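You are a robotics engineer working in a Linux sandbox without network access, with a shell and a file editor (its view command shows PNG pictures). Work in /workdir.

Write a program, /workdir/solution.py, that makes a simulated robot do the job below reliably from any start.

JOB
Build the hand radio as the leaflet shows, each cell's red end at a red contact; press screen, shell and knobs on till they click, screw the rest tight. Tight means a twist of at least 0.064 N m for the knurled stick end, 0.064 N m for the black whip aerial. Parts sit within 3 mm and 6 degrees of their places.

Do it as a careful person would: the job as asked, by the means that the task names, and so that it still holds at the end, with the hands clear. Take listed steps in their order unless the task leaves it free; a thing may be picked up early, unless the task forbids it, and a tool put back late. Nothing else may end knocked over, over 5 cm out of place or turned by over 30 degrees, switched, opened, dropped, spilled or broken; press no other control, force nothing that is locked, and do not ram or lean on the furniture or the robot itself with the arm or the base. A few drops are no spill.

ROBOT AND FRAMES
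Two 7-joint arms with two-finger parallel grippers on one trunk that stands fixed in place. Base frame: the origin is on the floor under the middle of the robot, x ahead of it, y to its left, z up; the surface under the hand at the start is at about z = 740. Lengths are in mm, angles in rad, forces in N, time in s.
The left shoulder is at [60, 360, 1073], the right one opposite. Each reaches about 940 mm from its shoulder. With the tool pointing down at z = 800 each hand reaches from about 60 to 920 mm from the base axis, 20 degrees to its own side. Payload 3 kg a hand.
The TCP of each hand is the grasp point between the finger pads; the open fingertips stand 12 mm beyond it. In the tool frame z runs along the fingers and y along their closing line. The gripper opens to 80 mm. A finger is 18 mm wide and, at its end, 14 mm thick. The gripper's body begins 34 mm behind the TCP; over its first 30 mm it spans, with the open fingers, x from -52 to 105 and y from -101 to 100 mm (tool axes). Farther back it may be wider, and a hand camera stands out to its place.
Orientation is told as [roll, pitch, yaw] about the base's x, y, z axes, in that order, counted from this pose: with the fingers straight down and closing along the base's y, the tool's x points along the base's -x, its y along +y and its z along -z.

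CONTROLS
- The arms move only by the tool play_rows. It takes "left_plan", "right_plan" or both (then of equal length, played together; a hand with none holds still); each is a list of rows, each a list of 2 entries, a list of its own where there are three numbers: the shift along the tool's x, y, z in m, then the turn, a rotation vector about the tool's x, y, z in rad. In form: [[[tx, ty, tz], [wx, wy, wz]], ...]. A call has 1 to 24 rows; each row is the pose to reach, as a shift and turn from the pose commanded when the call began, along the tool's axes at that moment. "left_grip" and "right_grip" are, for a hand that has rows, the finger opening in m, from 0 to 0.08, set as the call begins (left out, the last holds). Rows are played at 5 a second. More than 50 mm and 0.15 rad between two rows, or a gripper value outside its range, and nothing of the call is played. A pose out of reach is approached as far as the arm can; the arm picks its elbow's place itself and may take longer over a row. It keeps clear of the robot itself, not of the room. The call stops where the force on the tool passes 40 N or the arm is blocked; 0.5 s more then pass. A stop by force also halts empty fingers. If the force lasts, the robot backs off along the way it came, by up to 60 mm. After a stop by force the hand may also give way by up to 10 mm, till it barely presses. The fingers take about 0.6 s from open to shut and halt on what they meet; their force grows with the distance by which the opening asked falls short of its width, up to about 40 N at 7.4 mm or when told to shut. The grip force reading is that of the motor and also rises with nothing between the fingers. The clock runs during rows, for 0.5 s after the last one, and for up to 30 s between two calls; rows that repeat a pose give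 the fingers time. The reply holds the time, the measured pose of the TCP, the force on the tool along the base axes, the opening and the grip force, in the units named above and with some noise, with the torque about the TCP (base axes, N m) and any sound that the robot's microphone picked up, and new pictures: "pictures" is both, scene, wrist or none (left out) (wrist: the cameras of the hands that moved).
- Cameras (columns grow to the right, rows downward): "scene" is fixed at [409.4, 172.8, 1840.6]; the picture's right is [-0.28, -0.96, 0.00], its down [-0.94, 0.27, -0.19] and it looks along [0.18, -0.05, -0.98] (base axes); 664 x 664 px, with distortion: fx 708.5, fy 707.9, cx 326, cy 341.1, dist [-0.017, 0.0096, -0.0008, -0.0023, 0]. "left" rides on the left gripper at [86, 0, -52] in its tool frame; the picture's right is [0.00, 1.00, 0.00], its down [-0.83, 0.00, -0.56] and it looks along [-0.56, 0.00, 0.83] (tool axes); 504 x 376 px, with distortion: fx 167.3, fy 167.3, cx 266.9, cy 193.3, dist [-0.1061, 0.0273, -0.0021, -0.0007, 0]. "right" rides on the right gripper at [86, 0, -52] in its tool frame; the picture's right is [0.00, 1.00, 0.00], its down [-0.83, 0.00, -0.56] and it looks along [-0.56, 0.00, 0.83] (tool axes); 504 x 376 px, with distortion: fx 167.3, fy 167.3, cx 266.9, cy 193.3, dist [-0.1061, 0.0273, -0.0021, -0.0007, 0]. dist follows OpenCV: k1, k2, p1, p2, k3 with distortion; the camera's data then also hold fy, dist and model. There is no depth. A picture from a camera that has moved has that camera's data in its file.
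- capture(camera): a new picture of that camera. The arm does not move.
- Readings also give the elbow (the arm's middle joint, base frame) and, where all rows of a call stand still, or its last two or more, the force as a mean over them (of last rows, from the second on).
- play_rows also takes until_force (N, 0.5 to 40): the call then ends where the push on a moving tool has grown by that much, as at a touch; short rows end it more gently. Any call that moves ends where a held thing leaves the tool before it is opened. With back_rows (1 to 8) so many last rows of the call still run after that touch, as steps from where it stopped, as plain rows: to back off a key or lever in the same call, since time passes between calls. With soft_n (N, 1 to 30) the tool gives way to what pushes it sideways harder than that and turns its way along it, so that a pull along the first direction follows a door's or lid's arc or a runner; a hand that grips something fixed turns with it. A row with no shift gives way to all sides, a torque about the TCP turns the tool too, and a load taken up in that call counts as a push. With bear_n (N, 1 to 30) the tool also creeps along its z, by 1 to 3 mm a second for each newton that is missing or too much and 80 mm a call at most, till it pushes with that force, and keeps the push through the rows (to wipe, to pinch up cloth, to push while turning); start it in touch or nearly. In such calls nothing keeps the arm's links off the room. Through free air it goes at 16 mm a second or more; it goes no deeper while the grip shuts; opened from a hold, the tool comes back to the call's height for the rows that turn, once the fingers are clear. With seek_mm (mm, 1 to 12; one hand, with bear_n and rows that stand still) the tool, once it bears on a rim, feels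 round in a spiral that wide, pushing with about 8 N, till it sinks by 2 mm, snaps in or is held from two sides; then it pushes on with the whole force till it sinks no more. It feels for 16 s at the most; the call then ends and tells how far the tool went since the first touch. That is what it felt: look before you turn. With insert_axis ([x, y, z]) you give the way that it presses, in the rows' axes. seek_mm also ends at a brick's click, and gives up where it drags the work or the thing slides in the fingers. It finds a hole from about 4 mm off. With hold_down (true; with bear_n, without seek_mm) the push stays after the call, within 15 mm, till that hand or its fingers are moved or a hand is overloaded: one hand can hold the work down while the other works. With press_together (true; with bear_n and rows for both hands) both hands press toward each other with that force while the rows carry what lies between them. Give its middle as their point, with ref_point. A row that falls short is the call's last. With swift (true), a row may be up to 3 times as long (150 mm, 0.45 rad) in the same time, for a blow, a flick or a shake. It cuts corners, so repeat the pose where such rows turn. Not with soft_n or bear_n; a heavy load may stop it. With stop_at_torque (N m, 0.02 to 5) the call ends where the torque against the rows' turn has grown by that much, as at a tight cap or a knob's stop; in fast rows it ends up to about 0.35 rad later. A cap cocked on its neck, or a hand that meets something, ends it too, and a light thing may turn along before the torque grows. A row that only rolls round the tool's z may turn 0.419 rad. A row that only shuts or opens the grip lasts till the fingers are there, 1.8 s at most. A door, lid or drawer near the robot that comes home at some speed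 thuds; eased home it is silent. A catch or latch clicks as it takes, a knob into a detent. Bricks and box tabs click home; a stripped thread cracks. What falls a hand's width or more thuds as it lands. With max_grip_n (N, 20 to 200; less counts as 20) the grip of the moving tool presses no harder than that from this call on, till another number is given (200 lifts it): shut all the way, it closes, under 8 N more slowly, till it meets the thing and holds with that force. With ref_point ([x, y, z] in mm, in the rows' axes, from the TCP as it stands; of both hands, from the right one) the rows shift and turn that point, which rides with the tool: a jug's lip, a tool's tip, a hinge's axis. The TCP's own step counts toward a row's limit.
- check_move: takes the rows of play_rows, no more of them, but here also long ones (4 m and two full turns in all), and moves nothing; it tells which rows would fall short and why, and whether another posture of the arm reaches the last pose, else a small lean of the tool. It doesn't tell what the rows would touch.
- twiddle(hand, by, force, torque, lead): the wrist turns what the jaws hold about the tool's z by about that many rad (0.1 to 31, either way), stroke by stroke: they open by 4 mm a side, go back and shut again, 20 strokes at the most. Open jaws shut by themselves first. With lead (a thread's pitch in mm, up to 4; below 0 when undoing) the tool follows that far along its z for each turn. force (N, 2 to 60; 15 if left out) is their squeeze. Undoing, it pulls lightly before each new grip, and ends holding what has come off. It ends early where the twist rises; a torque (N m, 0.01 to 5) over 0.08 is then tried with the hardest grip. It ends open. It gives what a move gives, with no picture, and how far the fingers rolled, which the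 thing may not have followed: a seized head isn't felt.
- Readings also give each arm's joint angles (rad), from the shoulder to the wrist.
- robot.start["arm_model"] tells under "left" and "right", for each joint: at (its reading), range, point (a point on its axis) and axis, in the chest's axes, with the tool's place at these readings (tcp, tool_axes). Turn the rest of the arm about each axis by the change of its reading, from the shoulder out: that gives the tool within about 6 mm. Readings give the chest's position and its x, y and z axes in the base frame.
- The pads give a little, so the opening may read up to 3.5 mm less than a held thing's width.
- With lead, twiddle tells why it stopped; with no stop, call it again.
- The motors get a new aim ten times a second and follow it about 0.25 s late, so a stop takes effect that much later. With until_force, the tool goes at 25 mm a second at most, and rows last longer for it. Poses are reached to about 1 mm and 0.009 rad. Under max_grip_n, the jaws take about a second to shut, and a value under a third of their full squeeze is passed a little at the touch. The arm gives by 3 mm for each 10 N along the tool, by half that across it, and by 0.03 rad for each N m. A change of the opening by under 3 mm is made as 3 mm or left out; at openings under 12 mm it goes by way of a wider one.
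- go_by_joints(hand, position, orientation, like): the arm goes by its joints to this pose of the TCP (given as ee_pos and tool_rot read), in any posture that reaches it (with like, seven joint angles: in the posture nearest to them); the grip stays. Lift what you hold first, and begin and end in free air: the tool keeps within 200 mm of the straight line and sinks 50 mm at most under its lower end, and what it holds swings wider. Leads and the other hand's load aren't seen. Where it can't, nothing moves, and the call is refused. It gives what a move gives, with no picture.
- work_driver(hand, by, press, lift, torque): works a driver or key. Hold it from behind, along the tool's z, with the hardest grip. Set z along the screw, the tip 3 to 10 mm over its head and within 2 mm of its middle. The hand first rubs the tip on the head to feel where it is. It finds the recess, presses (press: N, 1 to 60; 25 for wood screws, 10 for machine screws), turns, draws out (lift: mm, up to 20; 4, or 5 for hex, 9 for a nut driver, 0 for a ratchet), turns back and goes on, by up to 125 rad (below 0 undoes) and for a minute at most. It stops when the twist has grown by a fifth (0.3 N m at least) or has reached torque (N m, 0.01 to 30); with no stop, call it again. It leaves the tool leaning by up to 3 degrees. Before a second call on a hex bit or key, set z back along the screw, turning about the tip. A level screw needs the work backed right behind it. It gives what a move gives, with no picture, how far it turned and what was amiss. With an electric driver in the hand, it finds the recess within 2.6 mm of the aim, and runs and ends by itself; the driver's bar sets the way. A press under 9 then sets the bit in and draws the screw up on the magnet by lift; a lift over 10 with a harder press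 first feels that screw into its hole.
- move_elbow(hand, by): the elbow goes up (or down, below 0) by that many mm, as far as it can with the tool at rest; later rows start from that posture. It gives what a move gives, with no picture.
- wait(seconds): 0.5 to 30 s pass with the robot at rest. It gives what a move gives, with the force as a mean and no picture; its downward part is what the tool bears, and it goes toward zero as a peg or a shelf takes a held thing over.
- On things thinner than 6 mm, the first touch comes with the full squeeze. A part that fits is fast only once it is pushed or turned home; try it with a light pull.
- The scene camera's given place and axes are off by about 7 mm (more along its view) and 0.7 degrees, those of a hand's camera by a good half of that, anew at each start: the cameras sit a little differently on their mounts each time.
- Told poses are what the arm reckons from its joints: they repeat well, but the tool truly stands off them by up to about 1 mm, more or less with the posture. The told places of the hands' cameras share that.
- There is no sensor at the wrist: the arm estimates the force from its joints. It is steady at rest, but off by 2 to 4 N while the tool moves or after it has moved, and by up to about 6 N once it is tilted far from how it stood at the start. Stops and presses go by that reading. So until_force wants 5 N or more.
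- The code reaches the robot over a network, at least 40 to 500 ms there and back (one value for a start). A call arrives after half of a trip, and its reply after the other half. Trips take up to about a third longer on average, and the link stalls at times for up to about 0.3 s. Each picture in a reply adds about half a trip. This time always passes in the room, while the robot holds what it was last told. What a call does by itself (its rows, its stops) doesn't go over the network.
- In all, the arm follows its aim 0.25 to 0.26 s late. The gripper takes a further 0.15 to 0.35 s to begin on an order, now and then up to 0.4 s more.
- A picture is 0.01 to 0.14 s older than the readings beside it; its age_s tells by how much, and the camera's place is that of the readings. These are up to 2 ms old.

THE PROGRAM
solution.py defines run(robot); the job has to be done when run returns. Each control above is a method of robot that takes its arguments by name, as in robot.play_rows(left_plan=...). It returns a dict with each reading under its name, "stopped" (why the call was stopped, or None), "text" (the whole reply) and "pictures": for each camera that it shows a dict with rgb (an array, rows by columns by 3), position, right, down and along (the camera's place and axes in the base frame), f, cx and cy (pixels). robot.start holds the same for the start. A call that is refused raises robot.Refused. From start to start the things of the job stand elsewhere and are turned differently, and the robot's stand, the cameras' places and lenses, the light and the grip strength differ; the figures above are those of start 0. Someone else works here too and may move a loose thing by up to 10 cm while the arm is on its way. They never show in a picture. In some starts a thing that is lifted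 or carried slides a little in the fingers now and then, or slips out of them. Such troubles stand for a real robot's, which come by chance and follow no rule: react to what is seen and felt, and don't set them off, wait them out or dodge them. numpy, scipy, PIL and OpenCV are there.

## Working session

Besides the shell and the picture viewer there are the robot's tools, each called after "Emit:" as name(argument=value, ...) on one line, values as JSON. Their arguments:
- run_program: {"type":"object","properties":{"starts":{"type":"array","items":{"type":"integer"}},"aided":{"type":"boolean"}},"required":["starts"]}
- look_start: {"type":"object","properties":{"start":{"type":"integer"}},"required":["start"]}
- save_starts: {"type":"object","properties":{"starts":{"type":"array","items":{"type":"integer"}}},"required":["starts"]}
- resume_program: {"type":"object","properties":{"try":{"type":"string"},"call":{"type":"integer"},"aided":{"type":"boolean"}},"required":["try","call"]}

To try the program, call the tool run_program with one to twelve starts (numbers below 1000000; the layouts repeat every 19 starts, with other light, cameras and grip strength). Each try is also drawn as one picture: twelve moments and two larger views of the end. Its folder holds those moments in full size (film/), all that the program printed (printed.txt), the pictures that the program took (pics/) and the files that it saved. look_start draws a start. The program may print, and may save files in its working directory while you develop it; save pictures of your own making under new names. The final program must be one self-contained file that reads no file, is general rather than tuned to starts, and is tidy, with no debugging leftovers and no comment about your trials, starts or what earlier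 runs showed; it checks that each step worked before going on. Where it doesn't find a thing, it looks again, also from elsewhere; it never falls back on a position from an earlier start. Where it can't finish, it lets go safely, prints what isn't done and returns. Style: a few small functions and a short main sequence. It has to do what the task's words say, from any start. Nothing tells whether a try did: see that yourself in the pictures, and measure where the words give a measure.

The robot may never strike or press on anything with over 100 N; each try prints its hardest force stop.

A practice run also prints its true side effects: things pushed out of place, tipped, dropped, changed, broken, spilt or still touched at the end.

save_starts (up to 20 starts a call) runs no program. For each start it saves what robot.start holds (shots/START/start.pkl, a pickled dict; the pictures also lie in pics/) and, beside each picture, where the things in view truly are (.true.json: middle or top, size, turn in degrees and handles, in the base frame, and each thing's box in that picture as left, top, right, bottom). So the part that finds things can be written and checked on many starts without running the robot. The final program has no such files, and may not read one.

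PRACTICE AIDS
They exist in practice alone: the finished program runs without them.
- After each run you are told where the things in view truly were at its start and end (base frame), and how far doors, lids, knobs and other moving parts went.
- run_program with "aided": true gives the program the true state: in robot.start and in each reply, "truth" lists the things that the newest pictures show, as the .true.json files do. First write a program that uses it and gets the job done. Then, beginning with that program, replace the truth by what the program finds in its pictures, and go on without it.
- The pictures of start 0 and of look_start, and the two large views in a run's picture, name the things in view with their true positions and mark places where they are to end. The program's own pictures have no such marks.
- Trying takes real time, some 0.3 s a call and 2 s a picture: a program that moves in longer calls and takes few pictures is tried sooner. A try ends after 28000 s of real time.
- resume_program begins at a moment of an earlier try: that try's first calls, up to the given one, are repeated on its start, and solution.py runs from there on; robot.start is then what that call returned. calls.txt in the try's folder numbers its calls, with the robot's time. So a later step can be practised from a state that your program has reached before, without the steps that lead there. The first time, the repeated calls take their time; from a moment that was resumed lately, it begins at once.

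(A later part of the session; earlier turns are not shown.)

```bash
cd /workdir; cat src/c_see.py
```

```text
from b_kit import *  # DEV


# ---------------------------------------------------------------- pictures

DOWN = np.diag([-1., 1, -1, 1])
BOX_POINTS = np.array([p for p in itertools.product((-1, 1), (-1, 0, 1), (-1, 1))])


def hand_boxes(opening, stroke=0.):
    """Middles and half sizes of the hand's boxes in the tool's frame; first the fingers, which open by a stroke."""
    a, b = opening / 2, (opening + stroke) / 2
    boxes = np.array([(-9, 9, a, b + 14, -9, 12), (-9, 9, -b - 14, -a, -9, 12),
                      (-11, 11, a + 3, b + 26, -34, -9), (-11, 11, -b - 26, -a - 3, -34, -9),
                      (-32, 32, -101, 101, -100, -34), (-52, 52, -101, 101, -160, -43),
                      (72, 96, -16, 16, -70, -47), (50, 112, -16, 16, -110, -64)], float)
    return (boxes[:, ::2] + boxes[:, 1::2]) / 2, (boxes[:, 1::2] - boxes[:, ::2]) / 2


def camera_pose(picture):
    axes = np.transpose([picture["right"], picture["down"], picture["along"]])
    return pose(picture["position"], Rotation.from_matrix(axes).as_matrix())


def lookup(image, pixels):
    """The image's values at any array of pixel positions."""
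    flat = pixels.reshape(-1, 2).astype(np.float32)
    rows = np.pad(flat, ((0, 256 - len(flat) % 256), (0, 0))).reshape(-1, 256, 2)
    values = cv2.remap(image, rows, None, cv2.INTER_LINEAR).reshape(-1, *image.shape[2:])
    return values[:len(flat)].reshape(pixels.shape[:-1] + image.shape[2:])


# Ranges of log(red / green), log(blue / green) and log(brightness).
COLOURS = {
    "teal": (-2, -.55, -.2, .1, 0, 9), "red": (.6, 3, -.33, .3, 0, 9), "orange": (.4, 1.3, -1.3, -.38, 0, 9),
    "green": (-1.2, -.33, -.9, -.25, 0, 9), "blue": (-1, -.1, .45, 2, 0, 9), "brass": (.12, .5, -2, -.6, 0, 9),
    "mint": (-.26, .02, -.42, -.08, 3.9, 9), "white": (-.08, .08, -.13, .05, 4.9, 9),
    "black": (-.4, .3, -.4, .35, 0, 3.8), "steel": (-.4, .25, -.45, .3, 3.8, 9), "khaki": (0, .3, -.7, -.15, 3.6, 9)}


class View:
    """A picture, with the pose of its camera and of the hand that carries it."""

    def __init__(self, picture, camera, tool=None, opening=80.):
        self.picture, self.camera, self.tool = picture, camera, tool
        self.image = cv2.GaussianBlur(picture["rgb"].astype(np.float32), (0, 0), .6)
        self.maps = {}
        self.free = np.zeros(self.image.shape[:2], np.uint8)
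        self.free[3:-3 if tool is None else 318, 3:-3] = 1
        if tool is not None:
            for middle, half in list(zip(*hand_boxes(opening)))[:4]:
                self.cover(self.free, apply(tool, middle + half * BOX_POINTS))

    @property
    def eye(self):
        return self.camera[:3, 3]

    def project(self, points):
        c, p = (points - self.eye) @ self.camera[:3, :3], self.picture
        x, y = (np.clip(c[..., k] / np.maximum(c[..., 2], 1e-3), -3, 3) for k in (0, 1))
        k1, k2, p1, p2, k3 = p["dist"]
        r = x * x + y * y
        g = 1 + r * (k1 + r * (k2 + r * k3))
        return np.stack([p["f"] * (x * g + 2 * p1 * x * y + p2 * (r + 2 * x * x)) + p["cx"],
                         p["fy"] * (y * g + p1 * (r + 2 * y * y) + 2 * p2 * x * y) + p["cy"]], -1)

    def cover(self, mask, points):
        """Clears from a mask the pixels of the convex thing that these points span, and a rim around."""
        points = points[(points - self.eye) @ self.camera[:3, 2] > .4 * norm(points - self.eye)]
        if len(points):
            hull = cv2.convexHull(np.rint(self.project(points)).astype(np.int32))
            cv2.polylines(cv2.fillConvexPoly(mask, hull, 0), [hull], True, 0, 4)

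    def shows(self, points):
        return lookup(self.free, self.project(points)) > 0

    def colours(self, points):
        return lookup(self.image, self.project(points))

    def likeness(self, colour):
        """For each pixel, 0 to 255: how well it fits the colour's name."""
        if colour not in self.maps:
            r, g, b = cv2.split(cv2.log(self.image + 10))
            low, high = np.reshape(COLOURS[colour], (3, 2)).T.tolist()
            miss = sum(np.square((v - v.clip(lo, hi)) / soft)
                       for v, lo, hi, soft in zip((r - g, b - g, (r + g + b) / 3), low, high, (.08, .08, .25)))
            self.maps[colour] = (255 / (1 + miss) ** 2).astype(np.uint8)
        return self.maps[colour]

    def slopes(self):
        """For each of eight directions and each pixel, 0 to 255: how clearly an edge runs across it there."""
        if "slopes" not in self.maps:
            gx, gy = (cv2.Sobel(self.image, -1, k, 1 - k, scale=1 / 8) for k in (1, 0))
            xx, xy, yy = (cv2.transform(a * b, np.ones((1, 3))) for a, b in ((gx, gx), (gx, gy), (gy, gy)))
            contrast = np.sqrt((xx + yy) / (cv2.transform(self.image, np.ones((1, 3)) / 3) + 10)) / 1.2
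            clear = np.clip(contrast * 1.6 - .3, 0, 1) * (contrast > .7 * cv2.dilate(contrast, None)) * self.free
            angle = np.arctan2(2 * xy, xx - yy)
            self.maps["slopes"] = np.array([cv2.blur(cv2.dilate(
                (255 * clear * np.clip(2.2 * np.cos(angle - k * np.pi / 4) - 1.05, 0, 1)).astype(np.uint8),
                None), (3, 3)) for k in range(8)])
        return self.maps["slopes"]

    def edges(self, points, across, colours, reach):
        """Seeks an edge near each point: how far it lies across (px), the mm per pixel, and how clear it is."""
        pixels = self.project(points)
        along = unit(self.project(points + .3 * cross(unit(points - self.eye), across)) - pixels)
        way = (self.project(points + .3 * across) - pixels) / .3
        way -= along * np.sum(way * along, 1)[:, None]
        k = np.arange(-int(2 * reach) - 2, int(2 * reach) + 3) / 2
        line = pixels[:, None] + k[:, None] * unit(way)[:, None]
        profile = sum(lookup(self.image, line + s * along[:, None]) for s in (-1, 0, 1)) / 3
        step = profile[:, 2:] - profile[:, :-2]
        step = np.where(colours[:, None] == "mark", np.maximum(0, -step.sum(2)) / 1.7, norm(step))
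        a, b, c = step[:, :-2], step[:, 1:-1], step[:, 2:]
        contrast = b / (np.sqrt(profile[:, 2:-2].mean(2) + 10) * 1.2) * ((b >= a) & (b > c))
        hue = np.ones_like(contrast)
        for colour in set(colours) & set(COLOURS):
            inside = (line[:, 2:-2] - 1.8 * unit(way)[:, None])[colours == colour]
            hue[colours == colour] = .3 + .7 * lookup(self.likeness(colour), inside) / 255
        merit = np.minimum(contrast, 1 + .2 * contrast) * hue * np.exp(-(k[2:-2] / reach) ** 2)
        i = np.arange(len(b)), merit.argmax(1)
        offset = k[2:-2][i[1]] + np.clip(.25 * (a - c)[i] / np.minimum((a - 2 * b + c)[i], -1e-6), -.25, .25)
        return offset, 1 / (norm(way) + 1e-6), np.clip(contrast[i] * 1.6 - .3, 0, 1) * hue[i]


# ---------------------------------------------------------------- fitting shapes to pictures

ANY_WAY = np.array([20, 20, 20, .5, .5, .5])
ON_LEVEL = np.array([20, 20, .15, 1e-5, 1e-5, .5])


def unhidden(view, points, others):
    """Which points the view shows with none of the other things, given as shape and pose, before them."""
    seen = view.shows(points)
    for shape, T in others:
        seen &= ~shape.hides(apply(inv(T), points), apply(inv(T), view.eye))
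    return seen


def sightings(view, shape, T, reach, others=()):
    """The shape's edges as found in a view: points, directions across (px per mm), offsets (px), weights."""
    points, across, colours = shape.outline(T, view.eye)
    seen = unhidden(view, points, others)
    offset, scale, weight = view.edges(points[seen], across[seen], colours[seen], reach)
    return points[seen], across[seen] / scale[:, None], offset, weight


def robust_step(J, offset, weight, width, give, strayed):
    """The step that explains most offsets; `give` is how far each unknown may stray from its first guess."""
    step = np.zeros(J.shape[1])
    for _ in range(4):
        w = weight / (1 + ((offset - J @ step) / width) ** 2) ** 2
        step = np.linalg.solve((J.T * w) @ J + np.diag(give ** -2.), (J.T * w) @ offset - strayed / give ** 2)
    return step


def fit(shape, T, views, give=ANY_WAY, reaches=(3, 2, 2, 1.5, 1.2, 1.2), others=()):
    """The pose near T at which the shape's edges lie on those in the views, and the share that does."""
    strayed, pivot = np.zeros(6), shape.middle
    for reach in reaches:
        found = [sightings(view, shape, T, reach, others) for view in views]
        points, across, offset, weight = map(np.concatenate, zip(*found))
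        J = np.c_[across, cross(points - apply(T, pivot), across)]
        step = robust_step(J, offset, weight, reach * .7, give, strayed)
        strayed += step
        T = nudged(T @ pose(pivot), step) @ pose(-pivot)
    return T, np.sum(weight * np.exp(-((offset - J @ step) / .8) ** 2)) / (len(weight) + 5)


def plan_view(view, T, half, gap):
    """The colours of the plane z = 0 of T as seen from above, and where the view shows it."""
    x, y = np.meshgrid(*(np.arange(-h, h + gap / 2, gap) for h in half), indexing="ij")
    points = apply(T, np.stack([x, y, 0 * x], -1))
    return view.colours(points), view.shows(points)


def find_mat(views, height):
    """A first guess at the tray's frame, from the blue mat on the table; None if no mat shows."""
    level, best = pose((600, 0, height - TABLE_Z)), (1500, None)
    for turn in np.arange(-.5, .51, .025):
        frame, votes = level @ turned(Z * turn), 0
        for view in views:
            rgb, seen = plan_view(view, frame, (400, 700), 5)
            blueness = np.log((rgb[..., 2] + 5) / (rgb[..., 0] + 5))
            votes = votes + seen * ((blueness > .25) - 1. * (blueness < -.15))
        sums = cv2.boxFilter(np.clip(votes, -1, 1), -1, (157, 57), normalize=False)
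        i, j = np.unravel_index(sums.argmax(), sums.shape)
        if sums.max() > best[0]:
            best = sums.max(), frame @ pose((i * 5 - 400, j * 5 - 700, 0))
    return best[1]


def spot_marks(view, tray):
    """How well, and how far shifted in the tray's plane, a view shows the white marks of the tray."""
    x, y = np.meshgrid(np.arange(-58., 59), np.arange(-86., 87), indexing="ij")
    marks = np.any([s.holds(np.stack([x, y, 0 * x + 10], -1), .3) for s in BRACKETS], 0)
    rgb, seen = plan_view(view, tray @ pose(Z * 9.5), (88, 116), 1)
    grey = np.log(rgb.min(2) + 10)
    grey = np.clip(grey - cv2.GaussianBlur(grey, (0, 0), 4), -.4, .4) * seen
    likeness = cv2.matchTemplate(grey, cv2.GaussianBlur(marks.astype(np.float32), (0, 0), 1), cv2.TM_CCOEFF_NORMED)
    return likeness.max(), np.subtract(np.unravel_index(likeness.argmax(), likeness.shape), 30)


def calibrate(views, tray, distant):
    """From views of the empty tray: its pose, the camera's true mount on the hand, and the share of edges met."""
    mount, trials = inv(views[0].tool) @ views[0].camera, []
    for rise, turn in itertools.product((-8, -4, 0, 4, 8), (-.03, 0, .03)):
        guess = tray @ pose(Z * rise, Z * turn)
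        likeness, shifts = zip(*(spot_marks(view, guess) for view in views))
        trials.append((sum(likeness), guess, rise, shifts))
    _, guess, rise, shifts = max(trials, key=lambda trial: trial[0])
    rows = [np.c_[-guess[:3, :3].T @ view.camera[:3, :3], np.eye(3)[:, :2]] for view in views]
    step = robust_step(np.vstack(rows), np.c_[shifts, [rise] * len(views)].ravel(), 1, 10,
                       np.array([5, 5, 5, 50, 50.]), 0)
    tray, mount, strayed = guess @ pose((*step[3:], -rise)), mount @ pose(step[:3]), np.zeros(12)
    give = np.array([20, 20, 2, 1e-5, 1e-5, .1, 8, 8, 8, .02, .02, .02])
    for reach in (3, 3, 2.5, 2, 2, 2, 1.5, 1.2, 1.2):
        rows = []
        for view in views + [view for view in distant if reach < 3 and norm(view.eye - tray[:3, 3]) < 330]:
            view.camera = view.tool @ mount
            points, across, offset, weight = sightings(view, MARKS, tray, reach)
            R = view.camera[:3, :3]
            rows.append(np.c_[across, cross(points - tray[:3, 3], across),
                              -across @ R, -cross(points - view.eye, across) @ R, offset, weight])
        J, offset, weight = np.split(np.vstack(rows), [12, 13], 1)
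        step = robust_step(J, offset[:, 0], weight[:, 0], reach * .7, give, strayed)
        strayed += step
        tray, mount = nudged(tray, step[:6]), mount @ pose(step[6:9], step[9:])
    return tray, mount, np.mean(weight * np.exp(-(offset / .8) ** 2))


# ---------------------------------------------------------------- finding parts

def facing(shape, T, view):
    """The surface points of known colour that face a view, and their colours."""
    skin, eye = shape.skin, apply(inv(T), view.eye)
    seen = (np.sum(unit(eye - skin[:, :3]) * skin[:, 3:], 1) > .2) & np.isin(shape.colours, list(COLOURS))
    seen[seen] = ~shape.hides(skin[seen, :3], eye)
    return apply(T, skin[seen, :3]), shape.colours[seen]


def hue_share(shape, T, views, others=()):
    """How much of the shape's surface shows the right colour; each of its colours has a say."""
    shares = {}
    for view in views:
        points, colours = facing(shape, T, view)
        seen = unhidden(view, points, others)
        for colour in set(colours[seen]):
            pixels = view.project(points[seen & (colours == colour)])
            shares.setdefault(colour, []).extend(lookup(view.likeness(colour), pixels) / 255)
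    if not shares:
        return 0
    return np.exp(np.average([np.log(np.mean(share) + .01) for share in shares.values()],
                             weights=[len(share) ** .5 for share in shares.values()]))


def best_shift(shape, T, views, shifts):
    """Which of the shifts best lays the shape on the edges and colours in the views, and how well."""
    edge, hue = 0, 0
    for view in views:
        height, width = view.free.shape
        middle = apply(T, shape.middle)
        slide = np.rint(view.project(middle + shifts) - view.project(middle)).astype(int) @ [1, width]
        points, across, _ = (rows[::len(rows) // 50 + 1] for rows in shape.outline(T, view.eye))
        skin, colours = (rows[::len(rows) // 25 + 1] for rows in facing(shape, T, view))
        pixels = view.project(np.r_[points, points + cross(unit(points - view.eye), across), skin])
        index, n = np.rint(pixels).astype(int).clip(0, [width - 1, height - 1]) @ [1, width], len(points)
        du, dv = (pixels[n:2 * n] - pixels[:n]).T
        layer = np.rint(np.arctan2(du, -dv) * 8 / np.pi).astype(int) % 8
        edge += view.slopes().take((index[:n] + layer * height * width)[:, None] + slide, mode="clip").sum(0) / (n + 1)
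        hue += sum(view.likeness(colour).take(index[2 * n:][colours == colour, None] + slide, mode="clip").sum(0)
                   for colour in set(colours)) / (len(colours) + 1)
    score = edge * (hue / len(views) + 60) / len(views) / 255 / 315
    return score.max(), pose(shifts[score.argmax()]) @ T


def postures(kind, spot, bench):
    """Every way in which a part may rest at a spot: level, or leaning on the edge of the mat."""
    local, leans = apply(inv(bench.tray), spot), [np.eye(4)]
    outside = np.abs(local[:2]) - MAT.low[0, :2]
    for k in (0, 1):
        if abs(outside[k]) < kind.shape.size / 2 + 8 and outside[1 - k] < 15:
            axis = cross(Z, bench.tray[:3, k]) * np.sign(local[k])
            leans += [turned(axis * angle) for angle in (.17, .34, .6) if np.sin(angle) * kind.shape.size < 19]
    count = 36 if kind.shape.size > 40 else 24
    for rest, lean in itertools.product(kind.rests, leans):
        for k in range(-(-count // kind.fold) if abs(rest[2, 2]) > .99 else count):
            yield pose(spot) @ lean @ turned(Z * 2 * np.pi * k / count) @ rest @ pose(-kind.shape.middle)


def levelled(kind, T):
    """The nearest pose in which the part would rest on level ground, and by how much that turns it."""
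    up = max((rest[2, :3] @ twin[:3, :3] for rest in kind.rests for twin in kind.twins), key=lambda u: u @ T[2, :3])
    if kind.fold == ROUND and abs(up[2]) < .1:
        up = unit(T[2, :3] * [1, 1, 0])
    turn = rotvec(swing(T[:3, :3] @ up, Z))
    return nudged(T @ pose(kind.shape.middle), np.r_[0, 0, 0, turn]) @ pose(-kind.shape.middle), norm(turn)


def judge(kind, T, views, bench, but=None):
    """Fits a resting part from a first guess, level if it can be. Small parts score less, as they fit by chance."""
    shape, middle = kind.shape, apply(T, kind.shape.middle)
    others, perch = bench.neighbours(middle, but), bench.perch(middle, shape.size / 2)
    free, share = fit(shape, T, views, others=others)
    fits = [(free, share, .85)] * int(perch > 0 or levelled(kind, free)[1] * shape.size > 3)
    for guess in T, free:
        level, turn = levelled(kind, guess)
        if turn < .15 or turn * shape.size <= 3:
            drop = min((bench.hover(shape, level) - lift for lift in kind.lifts), key=abs)
            fits.append((*fit(shape, pose(-Z * drop) @ level, views, ON_LEVEL, others=others), 1))
    T, share, trust = max(fits, key=lambda f: f[1] * f[2])
    height = bench.hover(shape, T)
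    afloat = min(abs(height - lift) for lift in (*kind.lifts, np.clip(height, 0, perch)))
    share *= trust * (.25 + .75 * hue_share(shape, T, views, others)) / (1 + (afloat / 5) ** 2)
    return Part(kind, T, share * min(1, shape.size / 40) ** .3)


def disc(radius, count=8):
    steps = np.linspace(-radius, radius, 2 * count + 1)
    return np.array([(x, y, 0) for x in steps for y in steps if np.hypot(x, y) < radius * 1.05])


def resting_guesses(kind, spot, views, bench):
    """Scores and poses for a part that rests on the mat or the table near a spot."""
    grid = disc(9 + kind.shape.size / 8)
    for T, lift in itertools.product(postures(kind, spot, bench), kind.lifts):
        yield best_shift(kind.shape, T, views, grid + np.outer(lift - bench.hover(kind.shape, T, grid), Z))


def tumbled_guesses(kind, spot, views, bench):
    """Scores and poses for a part that lies any way near a spot, also on top of the radio."""
    perch = bench.perch(spot, kind.shape.size / 2 + 8)
    grid = np.vstack([disc(11 + kind.shape.size / 8) + Z * z for z in np.arange(-6, 7, 2) * min(1, .15 + perch)])
    for tilt in np.linspace(0, np.pi, 13):
        rolls = max(1, round(24 * np.sin(tilt) / kind.fold))
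        for roll, spin in itertools.product(np.arange(rolls) / rolls / kind.fold, np.arange(24) / 24):
            T = pose(spot, Z * spin * 2 * np.pi) @ turned(Y * tilt) @ turned(Z * roll * 2 * np.pi)
            T = T @ pose(-kind.shape.middle)
            for lift in np.arange(6 * (perch > 0), perch + 7, 14) - bench.hover(kind.shape, T):
                yield best_shift(kind.shape, pose(Z * lift) @ T, views, grid)


def match(kind, spot, views, bench, but=None, guess=resting_guesses):
    """The best fit of a kind of part near a spot, apart from the known parts."""
    spot = np.r_[spot[:2], bench.ground(spot) + 10]
    around = spot + Z * bench.perch(spot, 12) + BOX_POINTS * [kind.shape.size / 3, kind.shape.size / 3, 6]
    views = [view for view in views if unhidden(view, around, bench.neighbours(spot, but)).mean() > .6]
    views = sorted(views, key=lambda view: norm(view.eye - spot))[:3]
    guesses, picked = sorted(guess(kind, spot, views, bench) if views else (), key=lambda g: -g[0]), []
    known = [part for part in bench.parts if part is not but and norm(part.middle - spot) < 130]
    for score, T in guesses:
        if (len(picked) < (6 if guess is resting_guesses else 20) and score > .7 * guesses[0][0]
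                and all(kind.apart(T, P) > 3 for P in picked) and not any(map(Part(kind, T, 0).overlaps, known))):
            picked.append(T)
    parts = [judge(kind, T, views, bench, but) for T in picked]
    return max(parts, key=lambda part: part.score, default=Part(kind, pose(spot), 0))


def changed_spots(before, after, bench):
    """The places on the bench where two views from one camera differ most, the plainest first."""
    a, b = (cv2.log(view.image + 20) for view in (before, after))
    b -= np.median(b - a, (0, 1))
    change = sum(np.maximum(0, np.maximum(p - cv2.dilate(q, None), cv2.erode(q, None) - p)) for p, q in ((a, b), (b, a)))
    x, y = np.meshgrid(np.arange(-400., 300, 3), np.arange(-600., 600, 3))
    points = apply(bench.tray, np.stack([x, y, 12 + 0 * x], -1))
    change = lookup(np.clip(norm(change) - .05, 0, .3) * after.free, after.project(points))
    evidence, spots = cv2.GaussianBlur(change * (bench.from_leaflet(points) > 0), (0, 0), 3), []
    while len(spots) < 4 and evidence.max() > .004:
        near = norm(points - points.reshape(-1, 3)[evidence.argmax()]) < 42
        spots.append(np.average(points[near], 0, evidence[near]))
        note("change", spots[-1], evidence.max())  # DEV
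        evidence[near | (norm(points - spots[-1]) < 50)] = 0
    return spots


class Survey:
    """Where on the table some views show things that are not known yet."""

    def __init__(self, views, bench, but=None):
        x, y = np.meshgrid(np.arange(-420., 330, 4), np.arange(-640., 640, 4), indexing="ij")
        self.points = apply(bench.tray, np.stack([x, y, 0 * x], -1))
        self.points[..., 2] = bench.ground(self.points) + 9
        self.open, self.layers = bench.from_leaflet(self.points) > 14, []
        border = np.vstack([spread(a, b, 20) for a, b in zip(MAT.low, np.roll(MAT.low, -1, 0))])
        border = apply(bench.tray, border[:, None] + [0, 0, 4.5] + BOX_POINTS * [1, 1, 4.5])
        for view in views:
            distance, busy = norm(self.points - view.eye), view.slopes().max(0)
            near = distance < 420
            for a, b in zip(border, np.roll(border, -1, 0)):
                view.cover(busy, np.r_[a, b])
            self.layers.append((view, view.free.copy(), busy, near, view.project(self.points[near]),
                                (200 / distance[near]) ** 2))
        for shape, T in bench.things(but) + [(LEAFLET, bench.leaflet)]:
            self.explain(shape, T)

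    def explain(self, shape, T):
        """Leaves a known thing out from now on."""
        for points in [np.r_[s.low, s.high] for s in shape.solids] if shape is HOLDERS else [shape.dots]:
            for view, free, *_ in self.layers:
                view.cover(free, apply(T, points))

    def spot(self, kind, tried):
        """The likeliest place for a kind of part, away from those tried; None if there is none."""
        sums, weights = np.zeros(self.open.shape), np.full(self.open.shape, .2)
        for view, free, busy, near, pixels, weight in self.layers:
            image = cv2.GaussianBlur((view.likeness(kind.telltale) if kind.telltale else busy) * free, (0, 0), 2)
            weight = weight * (lookup(free, pixels) > 0)
            sums[near] += weight * np.log1p(lookup(image, pixels) / 20)
            weights[near] += weight
        evidence = cv2.GaussianBlur(np.expm1(sums / weights) * self.open, (0, 0), kind.shape.size / 18)
        for spot in tried:
            evidence[norm(self.points - spot) < 12 + kind.shape.size / 4] = 0
        if evidence.max() > (.5 if kind.telltale else 1.5):
            return self.points.reshape(-1, 3)[evidence.argmax()]


def find_leaflet(views, bench):
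    guesses = [best_shift(LEAFLET, nudged(bench.leaflet, np.r_[0, 0, 0, 0, 0, turn]), views, disc(40, 16))
               for turn in np.arange(-.08, .09, .02)]
    return fit(LEAFLET, max(guesses, key=lambda guess: guess[0])[1], views, np.array([9, 9, .1, 1e-5, .02, .03]))[0]


def drift(view, anchors, others):
    """By how much a view shows things, given as shape and pose, shifted from where they are known to be."""
    shift = np.zeros(3)
    for reach in (2.5, 2, 1.5, 1.2):
        moved = [(shape, pose(shift) @ T) for shape, T in anchors]
        found = [sightings(view, shape, T, reach, others + moved[:k] + moved[k + 1:])
                 for k, (shape, T) in enumerate(moved)]
        _, across, offset, weight = map(np.concatenate, zip(*found))
        shift += robust_step(across, offset, weight, reach * .7, np.array([2, 2, .15]), shift)
    return shift, np.sum(weight * np.exp(-(offset / .8) ** 2)) / (len(weight) + 5)
```

```bash
cd /workdir; cat src/d_arm.py src/e_plan.py
```

```text
from c_see import *  # DEV


# ---------------------------------------------------------------- the arms

class Trouble(Exception):
    """A step did not go as planned."""


class Chain:
    """The joints of one arm."""

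    def __init__(self, start, side):
        model = start["arm_model"][side]
        chest = pose(start["chest position"], np.transpose(start["chest axes"]))
        self.at = np.array(model["at"])
        self.low, self.high = np.transpose(model["range"])
        self.points = apply(chest, model["point"])
        self.axes = unit(np.array(model["axis"]) @ chest[:3, :3].T)
        self.tool = chest @ pose(model["tcp"], np.transpose(model["tool_axes"]))

    def forward(self, q):
        """For rows of joint angles: the tool's poses, and the points and directions of the axes."""
        T = np.tile(np.eye(4), (len(q), 1, 1))
        points, axes = np.empty((2, len(q), 7, 3))
        for k, (point, axis) in enumerate(zip(self.points, self.axes)):
            points[:, k], axes[:, k] = T[:, :3, :3] @ point + T[:, :3, 3], T[:, :3, :3] @ axis
            K, a = cross(np.eye(3), axis), (q[:, k] - self.at[k])[:, None, None]
            step = np.tile(np.eye(4), (len(q), 1, 1))
            step[:, :3, :3] += np.sin(a) * K + (1 - np.cos(a)) * (K @ K)
            step[:, :3, 3] = point - step[:, :3, :3] @ point
            T = T @ step
        return T @ self.tool, points, axes

    def solve(self, goals, seeds=None):
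        """For each pose the joint angles, with the elbow up, and how awkward they are (inf: out of reach)."""
        goals = np.reshape(goals, (-1, 4, 4))
        low, high = self.low + .12, self.high - .12
        low[3] = .62
        if seeds is None:
            way = goals[:, :2, 3] - self.points[0, :2]
            seeds = np.tile([0, .5, 0, 1.8, 0, .8, 0], (len(goals), 1))
            seeds[:, 0] = np.arctan2(way[:, 1], way[:, 0]) * self.axes[0, 2]
            tools, _, axes = self.forward(seeds)
            rest = goals[:, :3, :3] @ tools[:, :3, :3].transpose(0, 2, 1)
            quat = Rotation.from_matrix(rest).as_quat()
            spin = 2 * np.arctan2(np.sum(quat[:, :3] * axes[:, 6], 1), quat[:, 3])
            first = (low[6] + high[6]) / 2 - np.pi
            seeds[:, 6] = (spin - first) % (2 * np.pi) + first
        q = np.clip(np.broadcast_to(seeds, (len(goals), 7)), low, high)
        for k in range(26):
            tools, points, axes = self.forward(q)
            miss = np.c_[(goals[:, :3, 3] - tools[:, :3, 3]) / 300, Rotation.from_matrix(
                goals[:, :3, :3] @ tools[:, :3, :3].transpose(0, 2, 1)).as_rotvec()]
            J = np.concatenate([cross(axes, tools[:, None, :3, 3] - points) / 300, axes], 2).transpose(0, 2, 1)
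            free = np.where((q <= low) | (q >= high), .02, 1.) if k % 3 else np.ones_like(q)
            pull = -q * [0, 0, .5, 0, .05, 0, 0] * (k < 16) * free
            JW = J * free[:, None]
            gain = np.linalg.solve(JW @ J.transpose(0, 2, 1) + (.02 if k < 6 else 2e-4) * np.eye(6),
                                   miss[..., None] - J @ pull[..., None])
            step = pull + (JW.transpose(0, 2, 1) @ gain)[..., 0]
            q = np.clip(q + step / np.maximum(1, np.abs(step).max(1) / .5)[:, None], low, high)
        cramp = np.maximum(0, .3 - np.minimum(q - low, high - q)).sum(1) * 3 + .3 * np.abs(q[:, 2])
        return q, np.where(norm(miss) < .003, cramp, np.inf)


def hand_clearance(bench, tool, cloud, opening, stroke=0., shifts=np.zeros((1, 3)), most=30.):
    """How far the hand, at each of the shifts along its axes, stays from the bench and the cloud."""
    middles, halves = hand_boxes(opening, stroke)
    corners = (middles[:, None] + halves[:, None] * BOX_POINTS).reshape(-1, 3)
    gaps = bench.room(apply(tool, corners + shifts[:, None])).min(1)
    cloud = apply(inv(tool), cloud[norm(cloud - tool[:3, 3]) < 220])
    for middle, half in zip(middles, halves):
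        near = cloud[np.all((cloud > middle - half + shifts.min(0) - most)
                            & (cloud < middle + half + shifts.max(0) + most), 1)]
        gaps = np.minimum(gaps, (np.abs(near - middle - shifts[:, None]) - half).max(2).min(1, initial=most))
    return gaps


class Arm:
    """One arm with its hand and camera."""

    def __init__(self, robot, side, bench):
        self.robot, self.side, self.bench = robot, side, bench
        self.chain = Chain(robot.start, side)
        self.other = self.held = self.hold = self.width = self.first_seen = None
        self.bias, self.clicked = np.eye(4), False
        self.read(robot.start)
        self.aim = self.tool
        self.mount = inv(self.tool) @ camera_pose(robot.start["pictures"][side])
        self.home = pose((370, 480 * np.sign(self.chain.points[0, 1]), 1000)) @ DOWN

    def read(self, reply):
        turn = Rotation.from_euler("xyz", reply[self.side + "_tool_rot"]).as_matrix()
        self.tool = inv(self.bias) @ pose(reply[self.side + "_ee_pos"], turn) @ DOWN
        self.joints = np.array(reply[self.side + "_joint angles"])
        self.opening = reply[self.side + "_gripper_width"]
        self.force = np.array(reply[self.side + "_contact_force"])
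        self.clicked |= any(word in str(reply.get("heard")) for word in ("snap", "click"))
        note("HEARD", reply.get("heard")) if reply.get("heard") else 0  # DEV
        if self.held and ("left the tool" in str(reply["stopped"]) or self.opening < min(self.width - 4, 8)):
            part, self.held = self.held, None
            self.bench.parts.remove(part)
            raise Trouble(f"the {part.kind.name} slipped out of the fingers")
        if self.held:
            self.held.T = self.tool @ self.hold
        return reply

    def play(self, poses, grip=None, **options):
        """Plays one call of rows through the given poses."""
        steps = [inv(self.aim) @ T for T in poses]
        options[self.side + "_plan"] = [[(T[:3, 3] / 1000).tolist(), rotvec(T).tolist()] for T in steps]
        if grip is not None:
            options[self.side + "_grip"] = float(np.clip(grip, 0, 80)) / 1000
        reply = self.read(self.robot.play_rows(**options))
        self.aim = self.tool if reply["stopped"] or "bear_n" in options else poses[-1]
        return reply

    def follow(self, poses, **options):
        for k in range(0, len(poses), 24):
            reply = self.play(poses[k:k + 24], **options)
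            if reply["stopped"]:
                break
        return reply

    def line(self, goal, step=25., **options):
        """Moves the tool straight to a pose."""
        way = np.r_[goal[:3, 3] - self.aim[:3, 3], rotvec(goal @ inv(self.aim))]
        n = int(max(norm(way[:3]) / step, norm(way[3:]) / .13)) + 1
        return self.follow([nudged(self.aim, way * k / n) for k in range(1, n + 1)], **options)

    def look(self, **options):
        picture = self.play([self.aim], pictures="wrist", **options)["pictures"][self.side]
        return View(picture, self.tool @ self.mount, self.tool, self.opening)

    def jump(self, goal, joints):
        """Takes a posture by the joints, if the arm agrees to it."""
        told = self.bias @ goal @ DOWN
        with contextlib.suppress(self.robot.Refused):
            reply = self.read(self.robot.go_by_joints(
                hand=self.side, position=told[:3, 3].tolist(), like=joints.tolist(),
                orientation=Rotation.from_matrix(told[:3, :3]).as_euler("xyz").tolist()))
            self.aim = self.tool if reply["stopped"] else goal

    def relax(self):
        """Commands the pose that the tool has, so that it pushes no more."""
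        self.jump(self.tool, self.joints)

    def clearance(self, tool, cloud, joints):
        """How far the arm's links stay from the bench and the cloud."""
        points = self.chain.forward(joints[None])[1][0]
        links = np.r_[spread(points[3], points[4], 60), points[4:5], apply(tool, [-207 * Z, -150 * Z])]
        return min(self.bench.room(links).min(), norm(links[:, None] - cloud[::8]).min()) - 68

    def margins(self, path, cloud):
        """How far the arm, the hand and its load stay from all else, for rows of joint angles."""
        tree, gaps = cKDTree(cloud), []
        for q, tool in zip(path, self.chain.forward(path)[0]):
            gap = min(self.clearance(tool, cloud, q), hand_clearance(self.bench, tool, cloud, self.opening)[0])
            if self.held:
                dots = self.held.kind.shape.dots
                load = apply(tool @ self.hold, dots[::len(dots) // 200 + 1])
                gap = min(gap, self.bench.room(load).min(), tree.query(load, distance_upper_bound=40)[0].min() - 3)
            gaps.append(gap)
        return np.array(gaps)

    def route(self, goal, joints):
        """The poses of a clear way to a goal, over higher ground where the direct way is tight."""
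        cloud, best = self.bench.cloud(self.held), None
        for rise, back in ((0, 0), (85, 0), (110, 0), (140, 30), (190, 90), (240, 180)):
            stops = [self.joints]
            for T, q in ((self.tool, self.joints), (goal, joints)) if rise else ():
                via = nudged(T, np.r_[-back * unit(T[:3, 3] - self.chain.points[0])[:2],
                                      max(0, self.bench.tray[2, 3] + rise - T[2, 3]), 0, 0, 0])
                stops.append(self.chain.solve(via, q)[0][0] if norm(via[:3, 3] - T[:3, 3]) > 1 else q)
            path = np.vstack([np.linspace(a, b, 40) for a, b in zip(stops, stops[1:] + [joints])])
            tools = self.chain.forward(path)[0]
            turns = Rotation.from_matrix(tools[:, :3, :3])
            rows = np.r_[0, np.cumsum(np.maximum(norm(np.diff(tools[:, :3, 3], axis=0)) / 42,
                                                 (turns[1:] * turns[:-1].inv()).magnitude() / .13))]
            path = np.transpose([np.interp(np.linspace(0, rows[-1], 3 * int(rows[-1]) + 7), rows, q) for q in path.T])
            gaps = self.margins(path, cloud)
            spare = np.min(gaps - np.minimum(18, np.linspace(gaps[0], gaps[-1], len(gaps)) - 3))
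            if best is None or spare > best[0] + 2:
                best = spare, path
            if spare > 0:
                break
        note("route", rise, best[0], len(best[1]) // 3) if best[0] < 0 else 0  # DEV
        return [*self.chain.forward(best[1][2:-1:3])[0], goal]

    def travel(self, goal, joints=None):
        """Goes to a pose through free air."""
        if goal is not self.home:
            self.other.park()
        joints = self.chain.solve(goal)[0][0] if joints is None else joints
        stopped = self.follow(self.route(goal, joints))["stopped"]
        note("posture", self.side, self.joints - joints) if np.abs(self.joints - joints).max() > .5 else 0  # DEV
        if goal is self.home:
            self.jump(goal, joints)
        elif stopped or norm(self.tool[:3, 3] - goal[:3, 3]) > 4 or norm(rotvec(goal @ inv(self.tool))) > .03:
            raise Trouble(f"the {self.side} arm did not get to where it was sent")

    def park(self):
        if norm(self.tool[:3, 3] - self.home[:3, 3]) > 20:
            self.travel(self.home)
from d_arm import *  # DEV


# ---------------------------------------------------------------- planning

HOVER = 45
SPINS = np.arange(12) * np.pi / 6


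def viewpoint(arm, target, radius, seen=(), like=None, near=95., but=None, along=None, firm=.35):
    """A pose like a given one from which the hand's camera sees a ball whole, from a new side or along a line."""
    like = arm.tool if like is None else like
    heading, options = np.arctan2(-like[1, 0], -like[0, 0]), []
    for spin, tilt in itertools.product(heading + SPINS, (0, .3, .55)):
        turn = turned(Z * spin) @ turned(-Y * tilt) @ DOWN
        cost = norm(rotvec(turn @ inv(like))) * firm
        for ahead, aside, far in itertools.product((.1, .32, .55), (-.7, -.35, 0, .35, .7), (1, 1.3, 1.7, 2.3)):
            if abs(ahead - .32) + radius / (near * far) < .52 or (ahead == .32 and not aside):
                ray = turn[:3, :3] @ unit(np.array([-np.tan(ahead), aside, 1]))
                gain = min([1., *(np.arccos(min(1, ray @ r)) for r in seen)]) if along is None else 2 * ray @ along
                options.append((cost - 2 * gain + far + 4 * max(0, ray[2] + .66) + .1 * abs(aside),
                                target - near * far * ray - turn[:3, :3] @ arm.mount[:3, 3], turn))
    options.sort(key=lambda option: option[0])
    cloud, others = arm.bench.cloud(), arm.bench.cloud(but)
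    others = others[(norm(others - target) < 130) & (norm(others - target) > radius)]
    for k in range(0, len(options), 120):
        poses = [pose(at, turn[:3, :3]) for _, at, turn in options[k:k + 120]]
        for T, q, cramp in zip(poses, *arm.chain.solve(poses)):
            if cramp < 1 and min(arm.clearance(T, cloud, q), hand_clearance(arm.bench, T, cloud, arm.opening)) > 16:
                sight = spread(target, apply(T, arm.mount[:3, 3]), 6)
                if but is None or k > 300 or norm(sight[:, None] - others).min(initial=99) > 7:
                    return T, q
    raise Trouble("there is no place to look from")


class Grip:
    """A way to lay the fingers on a part: their axes in its frame, and the shifts that the TCP may take."""

    def __init__(self, part, closing, pitch):
        shape = part.kind.shape
        low, high = shape.solids[0].low, shape.solids[0].high
        middle = (low.mean(0) + high.mean(0)) / 2
        along = turned(closing * pitch)[:3, :3] @ unit(cross(closing, cross(closing, part.T[2, :3])))
        self.part, self.width = part, np.ptp(np.r_[low, high] @ closing)
        self.frame = pose(middle, np.transpose([cross(closing, along), closing, along]))
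        self.pick = part.T @ self.frame
        self.shifts = None

    def prepare(self, bench, cloud):
        """Weighs the shifts by how well the pads hold there and how clear the hand stays."""
        solid, closing = self.part.kind.shape.solids[0], self.frame[:3, 1]
        flat = self.part.kind.fold != ROUND or abs(closing[2]) > .5
        patch = spread(solid.low.mean(0), solid.high.mean(0), 1)
        if flat:
            patch = np.array([p[:3] for p in solid.skin(1.4) if p[3:] @ closing > .99])
        patch = apply(inv(self.frame), patch)
        shifts = np.array([(x, 0, z) for x in np.arange(-22, 23, 1.) for z in np.arange(-26, 12, 1.)])
        shifts = shifts[(shifts[:, 0] % 2 == 0) | (self.width < 13)]
        on = patch - shifts[:, None]
        touch = np.clip(np.minimum(9 - np.abs(on[..., 0]), np.minimum(12 - on[..., 2], on[..., 2] + 9)) / 3, 0, 1)
        share = touch.sum(1) / (65 if flat else 12)
        shifts, touch, share = (a[share > .3] for a in (shifts, touch, share))
        self.centres = apply(self.frame, touch @ patch / touch.sum(1)[:, None])
        off_middle = np.abs(touch @ patch[:, 0] / touch.sum(1) - shifts[:, 0])
        self.costs, self.shifts = 2 * np.maximum(0, 1 - share) + .4 / (1 + share) + .02 * off_middle, shifts
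        own = apply(inv(self.frame), self.part.kind.shape.dots)
        own = own[(np.abs(own[:, 1]) > self.width / 2 + 1) | (own[:, 2] < shifts[:, 2].min() - 9)]
        self.weigh(hand_clearance(bench, self.pick, apply(self.pick, own), self.width + 2, 10, shifts, 3), 1, 1.5)
        if len(self.shifts):
            self.weigh(hand_clearance(bench, self.pick, cloud, self.width, 6, self.shifts, 3), .8, 2.5)

    def weigh(self, gaps, least, ample):
        self.costs = self.costs + .25 * np.maximum(0, ample - gaps)
        self.shifts, self.costs, self.centres = (a[gaps > least] for a in (self.shifts, self.costs, self.centres))

    def best_hold(self, goal, bench, cloud):
        """The cost, and the part's pose in the hand, of the best shift for setting it down at a goal."""
        if self.shifts is None:
            self.prepare(bench, cloud)
        if not len(self.shifts):
            return np.inf, None
        gaps = hand_clearance(bench, goal @ self.frame, cloud, self.width, 4, self.shifts, 2)
        lever = norm(((self.centres - self.part.kind.shape.middle) @ goal[:3, :3].T)[:, :2])
        costs = np.where(gaps > .3, self.costs + lever / 25 + .3 * np.maximum(0, 1.5 - gaps), np.inf)
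        return costs.min(), inv(self.frame @ pose(self.shifts[costs.argmin()]))


def grips(part):
    """The grips that come at a part from above, with the fingers closing about level."""
    T, closings = part.T, [X, Y, -X, -Y]
    if part.kind.fold == ROUND:
        level = unit(cross(T[2, :3], Z)) if lean(T) > .02 else X
        closings = [level, -level] if lean(T) > .2 else [turned(Z * spin)[:3, :3] @ level for spin in SPINS]
    pitches = np.arange(-10, 11) * np.pi / 36 if lean(T) > .5 else np.arange(-4, 5) * np.pi / 18
    found = [Grip(part, c, pitch) for c in closings + [Z, -Z] if abs(T[2, :3] @ c) < .42
             for pitch in pitches + upright_pitch(T, c, lean(T) < .5)]
    return [grip for grip in found if grip.pick[2, 2] < -.6 and grip.width < 70]


def upright_pitch(T, closing, wanted):
    """The pitch at which a grip runs along the axis of a part that leans."""
    return wanted * np.arcsin(cross(unit(cross(closing, cross(closing, T[2, :3]))), -Z * np.sign(T[2, 2])) @ closing)


class Carry:
    """A plan: which arm takes a part how, and where to."""

    def __init__(self, cost, arm, grip, hold, goal):
        self.cost, self.arm, self.width, self.hold, self.goal = cost, arm, grip.width, hold, goal


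def plan_carry(part, goals_for, arms):
    """The cheapest way to carry a part to one of the goals, with costs, that each grip has; None if none."""
    bench, options, plans = arms[0].bench, [], []
    cloud = bench.cloud(part)
    candidates = [(grip, goals) for grip in grips(part) for goals in [goals_for(grip)] if goals]
    for arm in arms if candidates else ():
        cramps = reach_costs(arm, [grip.pick for grip, _ in candidates], cloud)
        options += [(cost + cramp + .6 * lean(grip.pick) + .08 * np.arccos(np.clip(
            grip.pick[:3, 1] @ (goal @ grip.frame)[:3, 1], -1, 1)), arm, grip, goal)
            for (grip, goals), cramp in zip(candidates, cramps) if cramp < np.inf for cost, goal in goals]
    options.sort(key=lambda option: option[0])
    while options and (not plans or options[0][0] < min(plan.cost for plan in plans) - .4) and len(plans) < 30:
        options = [option for option in options if option[2].shifts is None or len(option[2].shifts)]
        batch, options = options[:60], options[60:]
        for arm in arms:
            mine = [option for option in batch if option[1] is arm]
            for (cost, _, grip, goal), cramp in zip(mine, reach_costs(arm, [o[3] @ o[2].frame for o in mine], cloud)):
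                if cost + cramp < min([np.inf] + [plan.cost - .1 for plan in plans]):
                    extra, hold = grip.best_hold(goal, bench, cloud)
                    plans += [Carry(cost + cramp + extra, arm, grip, hold, goal)] * int(extra < np.inf)
    return min(plans, key=lambda plan: plan.cost, default=None)


def reach_costs(arm, tools, cloud):
    """How awkward it is for an arm to come down to each pose; inf where it cannot."""
    if not tools:
        return []
    joints, low = arm.chain.solve([pose(Z * 8) @ T for T in tools])
    high = arm.chain.solve([pose(Z * (HOVER + 12)) @ T for T in tools], joints)[1]
    return [cost if cost < 2 and arm.clearance(T, cloud, q) > 5 else np.inf
            for T, q, cost in zip(tools, joints, np.maximum(low, high))]


def seat_goals(kind, seat, most_lean):
    """For each grip, the ways to end in a seat with the hand nearly upright."""
    def goals(grip):
        ends = [seat @ twin for twin in kind.twins[::1 + (kind.fold == ROUND)]] if lean(seat) < 1 else [seat]
        if lean(seat) > 1 and kind.fold == ROUND:
            roll = np.arctan2(*-seat[2, 1::-1]) - np.arctan2(*grip.frame[1::-1, 2])
            ends = [seat @ turned(Z * roll)] * int(abs(grip.frame[2, 1]) < .5)
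        return [(3 * lean(end @ grip.frame), end) for end in ends if (end @ grip.frame)[2, 2] < -np.cos(most_lean)]
    return goals


def rest_goals(kind, up, spot, bench, askew):
    """For each grip, the ways to set the part down at a spot, with `up` on top or at most `askew` off it."""
    def goals(grip):
        found, wanted = [], up @ grip.frame[:3, :3]
        for off, drop in itertools.product((0, .09, -.09, .17, -.17, .26, -.26), (.3, 3) if askew else (.3,)):
            tilt = np.arctan2(wanted[0], -wanted[2]) + off
            if abs(off) <= askew and abs(wanted[1]) < .1 and abs(tilt) < .93:
                T = turned(Y * tilt) @ DOWN @ inv(grip.frame)
                T = pose(spot - apply(T, kind.shape.middle)) @ T
                T = pose(Z * (drop - bench.hover(kind.shape, T))) @ T
                found += [(4 * abs(off) + .1 * drop + .6 * abs(tilt), pose(spot, Z * spin) @ pose(-spot) @ T)
                          for spin in SPINS]
        return found
    return goals


def free_spots(bench, part):
    """A few clear and level places for setting a part down, the best first."""
    x, y = np.meshgrid(np.arange(-300., 100, 12), np.arange(-420., 420, 12))
    points = apply(bench.tray, np.c_[x.ravel(), y.ravel(), 0 * x.ravel()])
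    points[:, 2] = bench.ground(points)
    radius = part.kind.shape.size / 2
    room = cKDTree(bench.cloud(part)[:, :2]).query(points[:, :2])[0] - radius
    level = bench.ground(points, radius + 12) == bench.ground(points, -radius - 12)
    costs = np.where(level & (room > 28), norm(points[:, :2] - [480, 0]) / 120 - np.minimum(room, 75) / 40, np.inf)
    spots = []
    while len(spots) < 3 and costs.min() < np.inf:
        spots.append(points[costs.argmin()])
        costs[norm(points - spots[-1]) < 60] = np.inf
    return spots


def on_ground(kind, T, spot, bench):
    """The pose in which a part, turned about as T is, rests level at a spot."""
    T = levelled(kind, T)[0]
    T = pose(spot - apply(T, kind.shape.middle)) @ T
    return pose(-Z * bench.hover(kind.shape, T)) @ T


def plan_seat(part, goal, arms):
    """A plan to take a part straight to its seat."""
    return plan_carry(part, seat_goals(part.kind, goal, .02 if part.kind in (KNOB, *SCREWED) else .2), arms)


def plan_upright(part, arms):
    """A plan to set a part down nearer to the robot and the right way up; one that is upside down, on its side."""
    bench, up = arms[0].bench, part.T[2, :3]
    wanted = [unit(up * [1, 1, 0] + 1e-3 * X)] if part.kind is CELL else [Z] if up[2] > -.5 else [X, Y, -X, -Y]
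    for top, spot in itertools.product(wanted, free_spots(bench, part)):
        plan = plan_carry(part, rest_goals(part.kind, top, spot, bench, .27 * (top @ up < .8)), arms)
        if plan:
            return plan


def plan_shift(part, goal, arms):
    """A plan to set a part down as it lies, at a place and so turned that it can be handled from there."""
    bench, now, fallback = arms[0].bench, part.T, None
    for spot in free_spots(bench, part):
        rests = [on_ground(part.kind, turned(Z * spin) @ now, spot, bench) for spin in SPINS]
        for rest in sorted(rests, key=lambda T: T[0, 2]):
            plan = plan_carry(part, seat_goals(part.kind, pose(.3 * Z) @ rest, .9), arms)
            part.T, fallback = rest, fallback or plan
            handy = plan and (plan_seat(part, goal, arms) or plan_upright(part, arms))
            part.T = now
            if handy:
                return plan
    return fallback
```

```bash
cd /workdir; cat src/f_find.py
```

```text
from e_plan import *  # DEV


# ---------------------------------------------------------------- looking about

LOOKOUTS = [(-250, 140), (-230, 350), (-60, 400), (70, 380), (130, 270), (-80, 190), (60, 110)]
SURE, LIKELY = .28, .17


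def set_up(robot):
    """Both arms, at a bench as first guessed from the mat."""
    bench = Bench(pose((700, 0, 740 - TABLE_Z)))
    left, right = arms = [Arm(robot, side, bench) for side in ("left", "right")]
    left.other, right.other = right, left
    views = [View(picture, camera_pose(picture)) for picture in robot.start["pictures"].values()]
    tray = find_mat(views, 740)
    if tray is None:
        for arm in arms:
            arm.park()
        picture = robot.capture(camera="scene")["pictures"]["scene"]
        tray = find_mat(views + [View(picture, camera_pose(picture))] + [arm.look() for arm in arms], 740)
    if tray is None:
        raise Trouble("the mat was not found")
    bench.tray, bench.leaflet = tray, tray @ LEAFLET_AT
    return arms


def look_at(arm, target, radius, **wishes):
    arm.travel(*viewpoint(arm, target, radius, **wishes))
    return arm.look()


def tray_views(arm, near):
    """Views of the tray with the hand turned and tilted in several ways."""
    middle, views = apply(arm.bench.tray, 10 * Z), []
    way = middle - arm.chain.points[0]
    for spin, tilt in ((-1.5, 0), (0, .55), (0, 0), (1.5, 0))[::1 if arm.side == "left" else -1]:
        like = turned(Z * (np.arctan2(way[1], way[0]) + spin)) @ turned(-Y * tilt) @ DOWN
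        views.append(look_at(arm, middle, near * .42, like=like, near=near, firm=3))
    return views


def tune(arm, views, distant):
    """Finds from views of the empty tray how the camera sits on the hand and how the arm's reckoning is off."""
    tray, mount, share = calibrate(views, arm.bench.tray, distant)
    note("tune", arm.side, tray[:3, 3], rotvec(tray)[2], (inv(arm.mount) @ mount)[:3, 3], share)  # DEV
    if share < .45:
        raise Trouble("the lower shell was not found")
    if arm.side == "left":
        arm.bench.tray = tray
    back = pose(arm.bench.tray[:3, 3] - tray[:3, 3])
    arm.mount, arm.bias, arm.tool, arm.aim = mount, arm.bias @ inv(back), back @ arm.tool, back @ arm.aim
    for view in views + distant:
        view.tool = back @ view.tool
        view.camera = view.tool @ mount


def scan(arm, spots):
    """Views from above some spots of the tray's frame, told for the left arm."""
    views, bench = [], arm.bench
    for x, y in spots:
        at = apply(bench.tray, (x, y if arm.side == "left" else -y, 130))
        poses = [pose(at, -Y * tilt) @ DOWN for tilt in (0, .2, .4, .6)]
        for T, q, cramp in zip(poses, *arm.chain.solve(poses)):
            if cramp < 1 and hand_clearance(bench, T, bench.cloud(), 80) > 12:
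                arm.travel(T, q)
                views.append(arm.look())
                break
    return views


def nearest_arm(arms, point):
    return min(arms, key=lambda arm: norm(point - arm.chain.points[0]) + .15 * norm(point - arm.tool[:3, 3]))


def inspect(arms, target, radius, count, but=None, seen=()):
    """Close views of a ball from different sides."""
    arm, views = nearest_arm(arms, target), []
    for _ in range(count):
        rays = [unit(target - view.eye) for view in [*seen, *views]]
        views.append(look_at(arm, target, radius, seen=rays, but=but, near=max(90, 1.7 * radius)))
    return views


def identify(kind, spot, wanted, views, arms):
    """The part that best fits what lies at a spot; where the views leave doubt, the hand looks closer."""
    bench = arms[0].bench
    parts = [] if kind in DULL else [match(kind, spot, views, bench)]
    if not parts or parts[0].score < SURE:
        close = inspect(arms, spot, kind.shape.size / 2 + 16, 2)
        parts = [match(k, spot, close, bench) for k in dict.fromkeys(wanted) if k is kind or {k, kind} <= set(DULL)]
    note("identify", kind.name, spot, [(p.kind.name, round(float(p.score), 2)) for p in parts])  # DEV
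    return max(parts, key=lambda part: part.score)


def take_stock(views, arms, least):
    """Finds in some views the parts that are not known yet, if they fit at least so well."""
    bench = arms[0].bench
    survey, tried = Survey(views, bench), {kind.telltale: [] for kind in STOCK}
    for kind in dict.fromkeys(bench.missing()):
        misses = 0
        while kind in bench.missing() and misses < 5:
            spot = survey.spot(kind, tried[kind.telltale])
            if spot is None:
                break
            tried[kind.telltale].append(spot)
            part = identify(kind, spot, bench.missing(), views, arms)
            if part.score > least and not any(map(part.overlaps, bench.parts)):
                bench.parts.append(part)
                survey.explain(part.kind.shape, part.T)
            else:
                misses += 1


def search_bench(arms):
    """Looks all over the bench, from new places each time, till no part is missing."""
    for shift, least in ((35, SURE), (-35, SURE), (0, LIKELY)):
        if arms[0].bench.missing():
            take_stock([view for arm in arms for view in scan(arm, np.add(LOOKOUTS, (-20, shift)))], arms, least)


def get_bearings(arms):
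    """Finds the tray, the leaflet and all parts, and tunes both cameras."""
    bench, views = arms[0].bench, {}
    for arm in arms:
        views[arm] = tray_views(arm, 175), scan(arm, LOOKOUTS)
        tune(arm, *views[arm])
    everything = [view for near, distant in views.values() for view in near + distant]
    bench.leaflet = find_leaflet(everything, bench)
    take_stock(everything, arms, SURE)
    for arm, (near, distant) in views.items():
        tune(arm, near + tray_views(arm, 110), distant)
    search_bench(arms)
    view = scene_view(arms)
    bench.scene = View(view.picture, pose(-bench.tray[:3, :2] @ spot_marks(view, bench.tray)[1]) @ view.camera)
    note("scene", spot_marks(view, bench.tray))  # DEV


def scene_view(arms):
    """The scene camera's view of the bench, with both arms out of the way."""
    for arm in arms:
        arm.park()
    picture, last = arms[0].robot.capture(camera="scene")["pictures"]["scene"], arms[0].bench.scene
    view = View(picture, last.camera if last else camera_pose(picture))
    for arm in arms:
        view.cover(view.free, apply(arm.tool, BOX_POINTS * [60, 80, 30]))
    return view


def match_any(kind, spot, views, bench, but=None):
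    """The best fit of a part near a spot, at rest in a usual way or else tumbled."""
    found = match(kind, spot, views, bench, but)
    if found.score < 1.2 * SURE or bench.perch(spot, kind.shape.size / 2):
        found = max(found, match(kind, spot, views, bench, but, tumbled_guesses), key=lambda part: part.score)
    return found


def find_lost(arms):
    """Looks for lost parts where the scene has changed since it was last seen, and then all over."""
    bench, doubtful = arms[0].bench, []
    for spot in changed_spots(bench.scene, scene_view(arms), bench) if bench.missing() else ():
        for kind in dict.fromkeys(bench.missing()):
            with contextlib.suppress(Trouble):
                target = np.r_[spot[:2], bench.ground(spot) + 8 + .7 * bench.perch(spot, 12)]
                part = match_any(kind, spot, inspect(arms, target, kind.shape.size / 2 + 16, 3), bench)
                note("lost", kind.name, part.score, part.middle, part.T[2, :3])  # DEV
                (bench.parts if part.score > SURE else doubtful).append(part)
    for part in sorted(doubtful, key=lambda part: -part.score):
        if part.kind in bench.missing() and part.score > LIKELY:
            bench.parts.append(part)
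    search_bench(arms)
```

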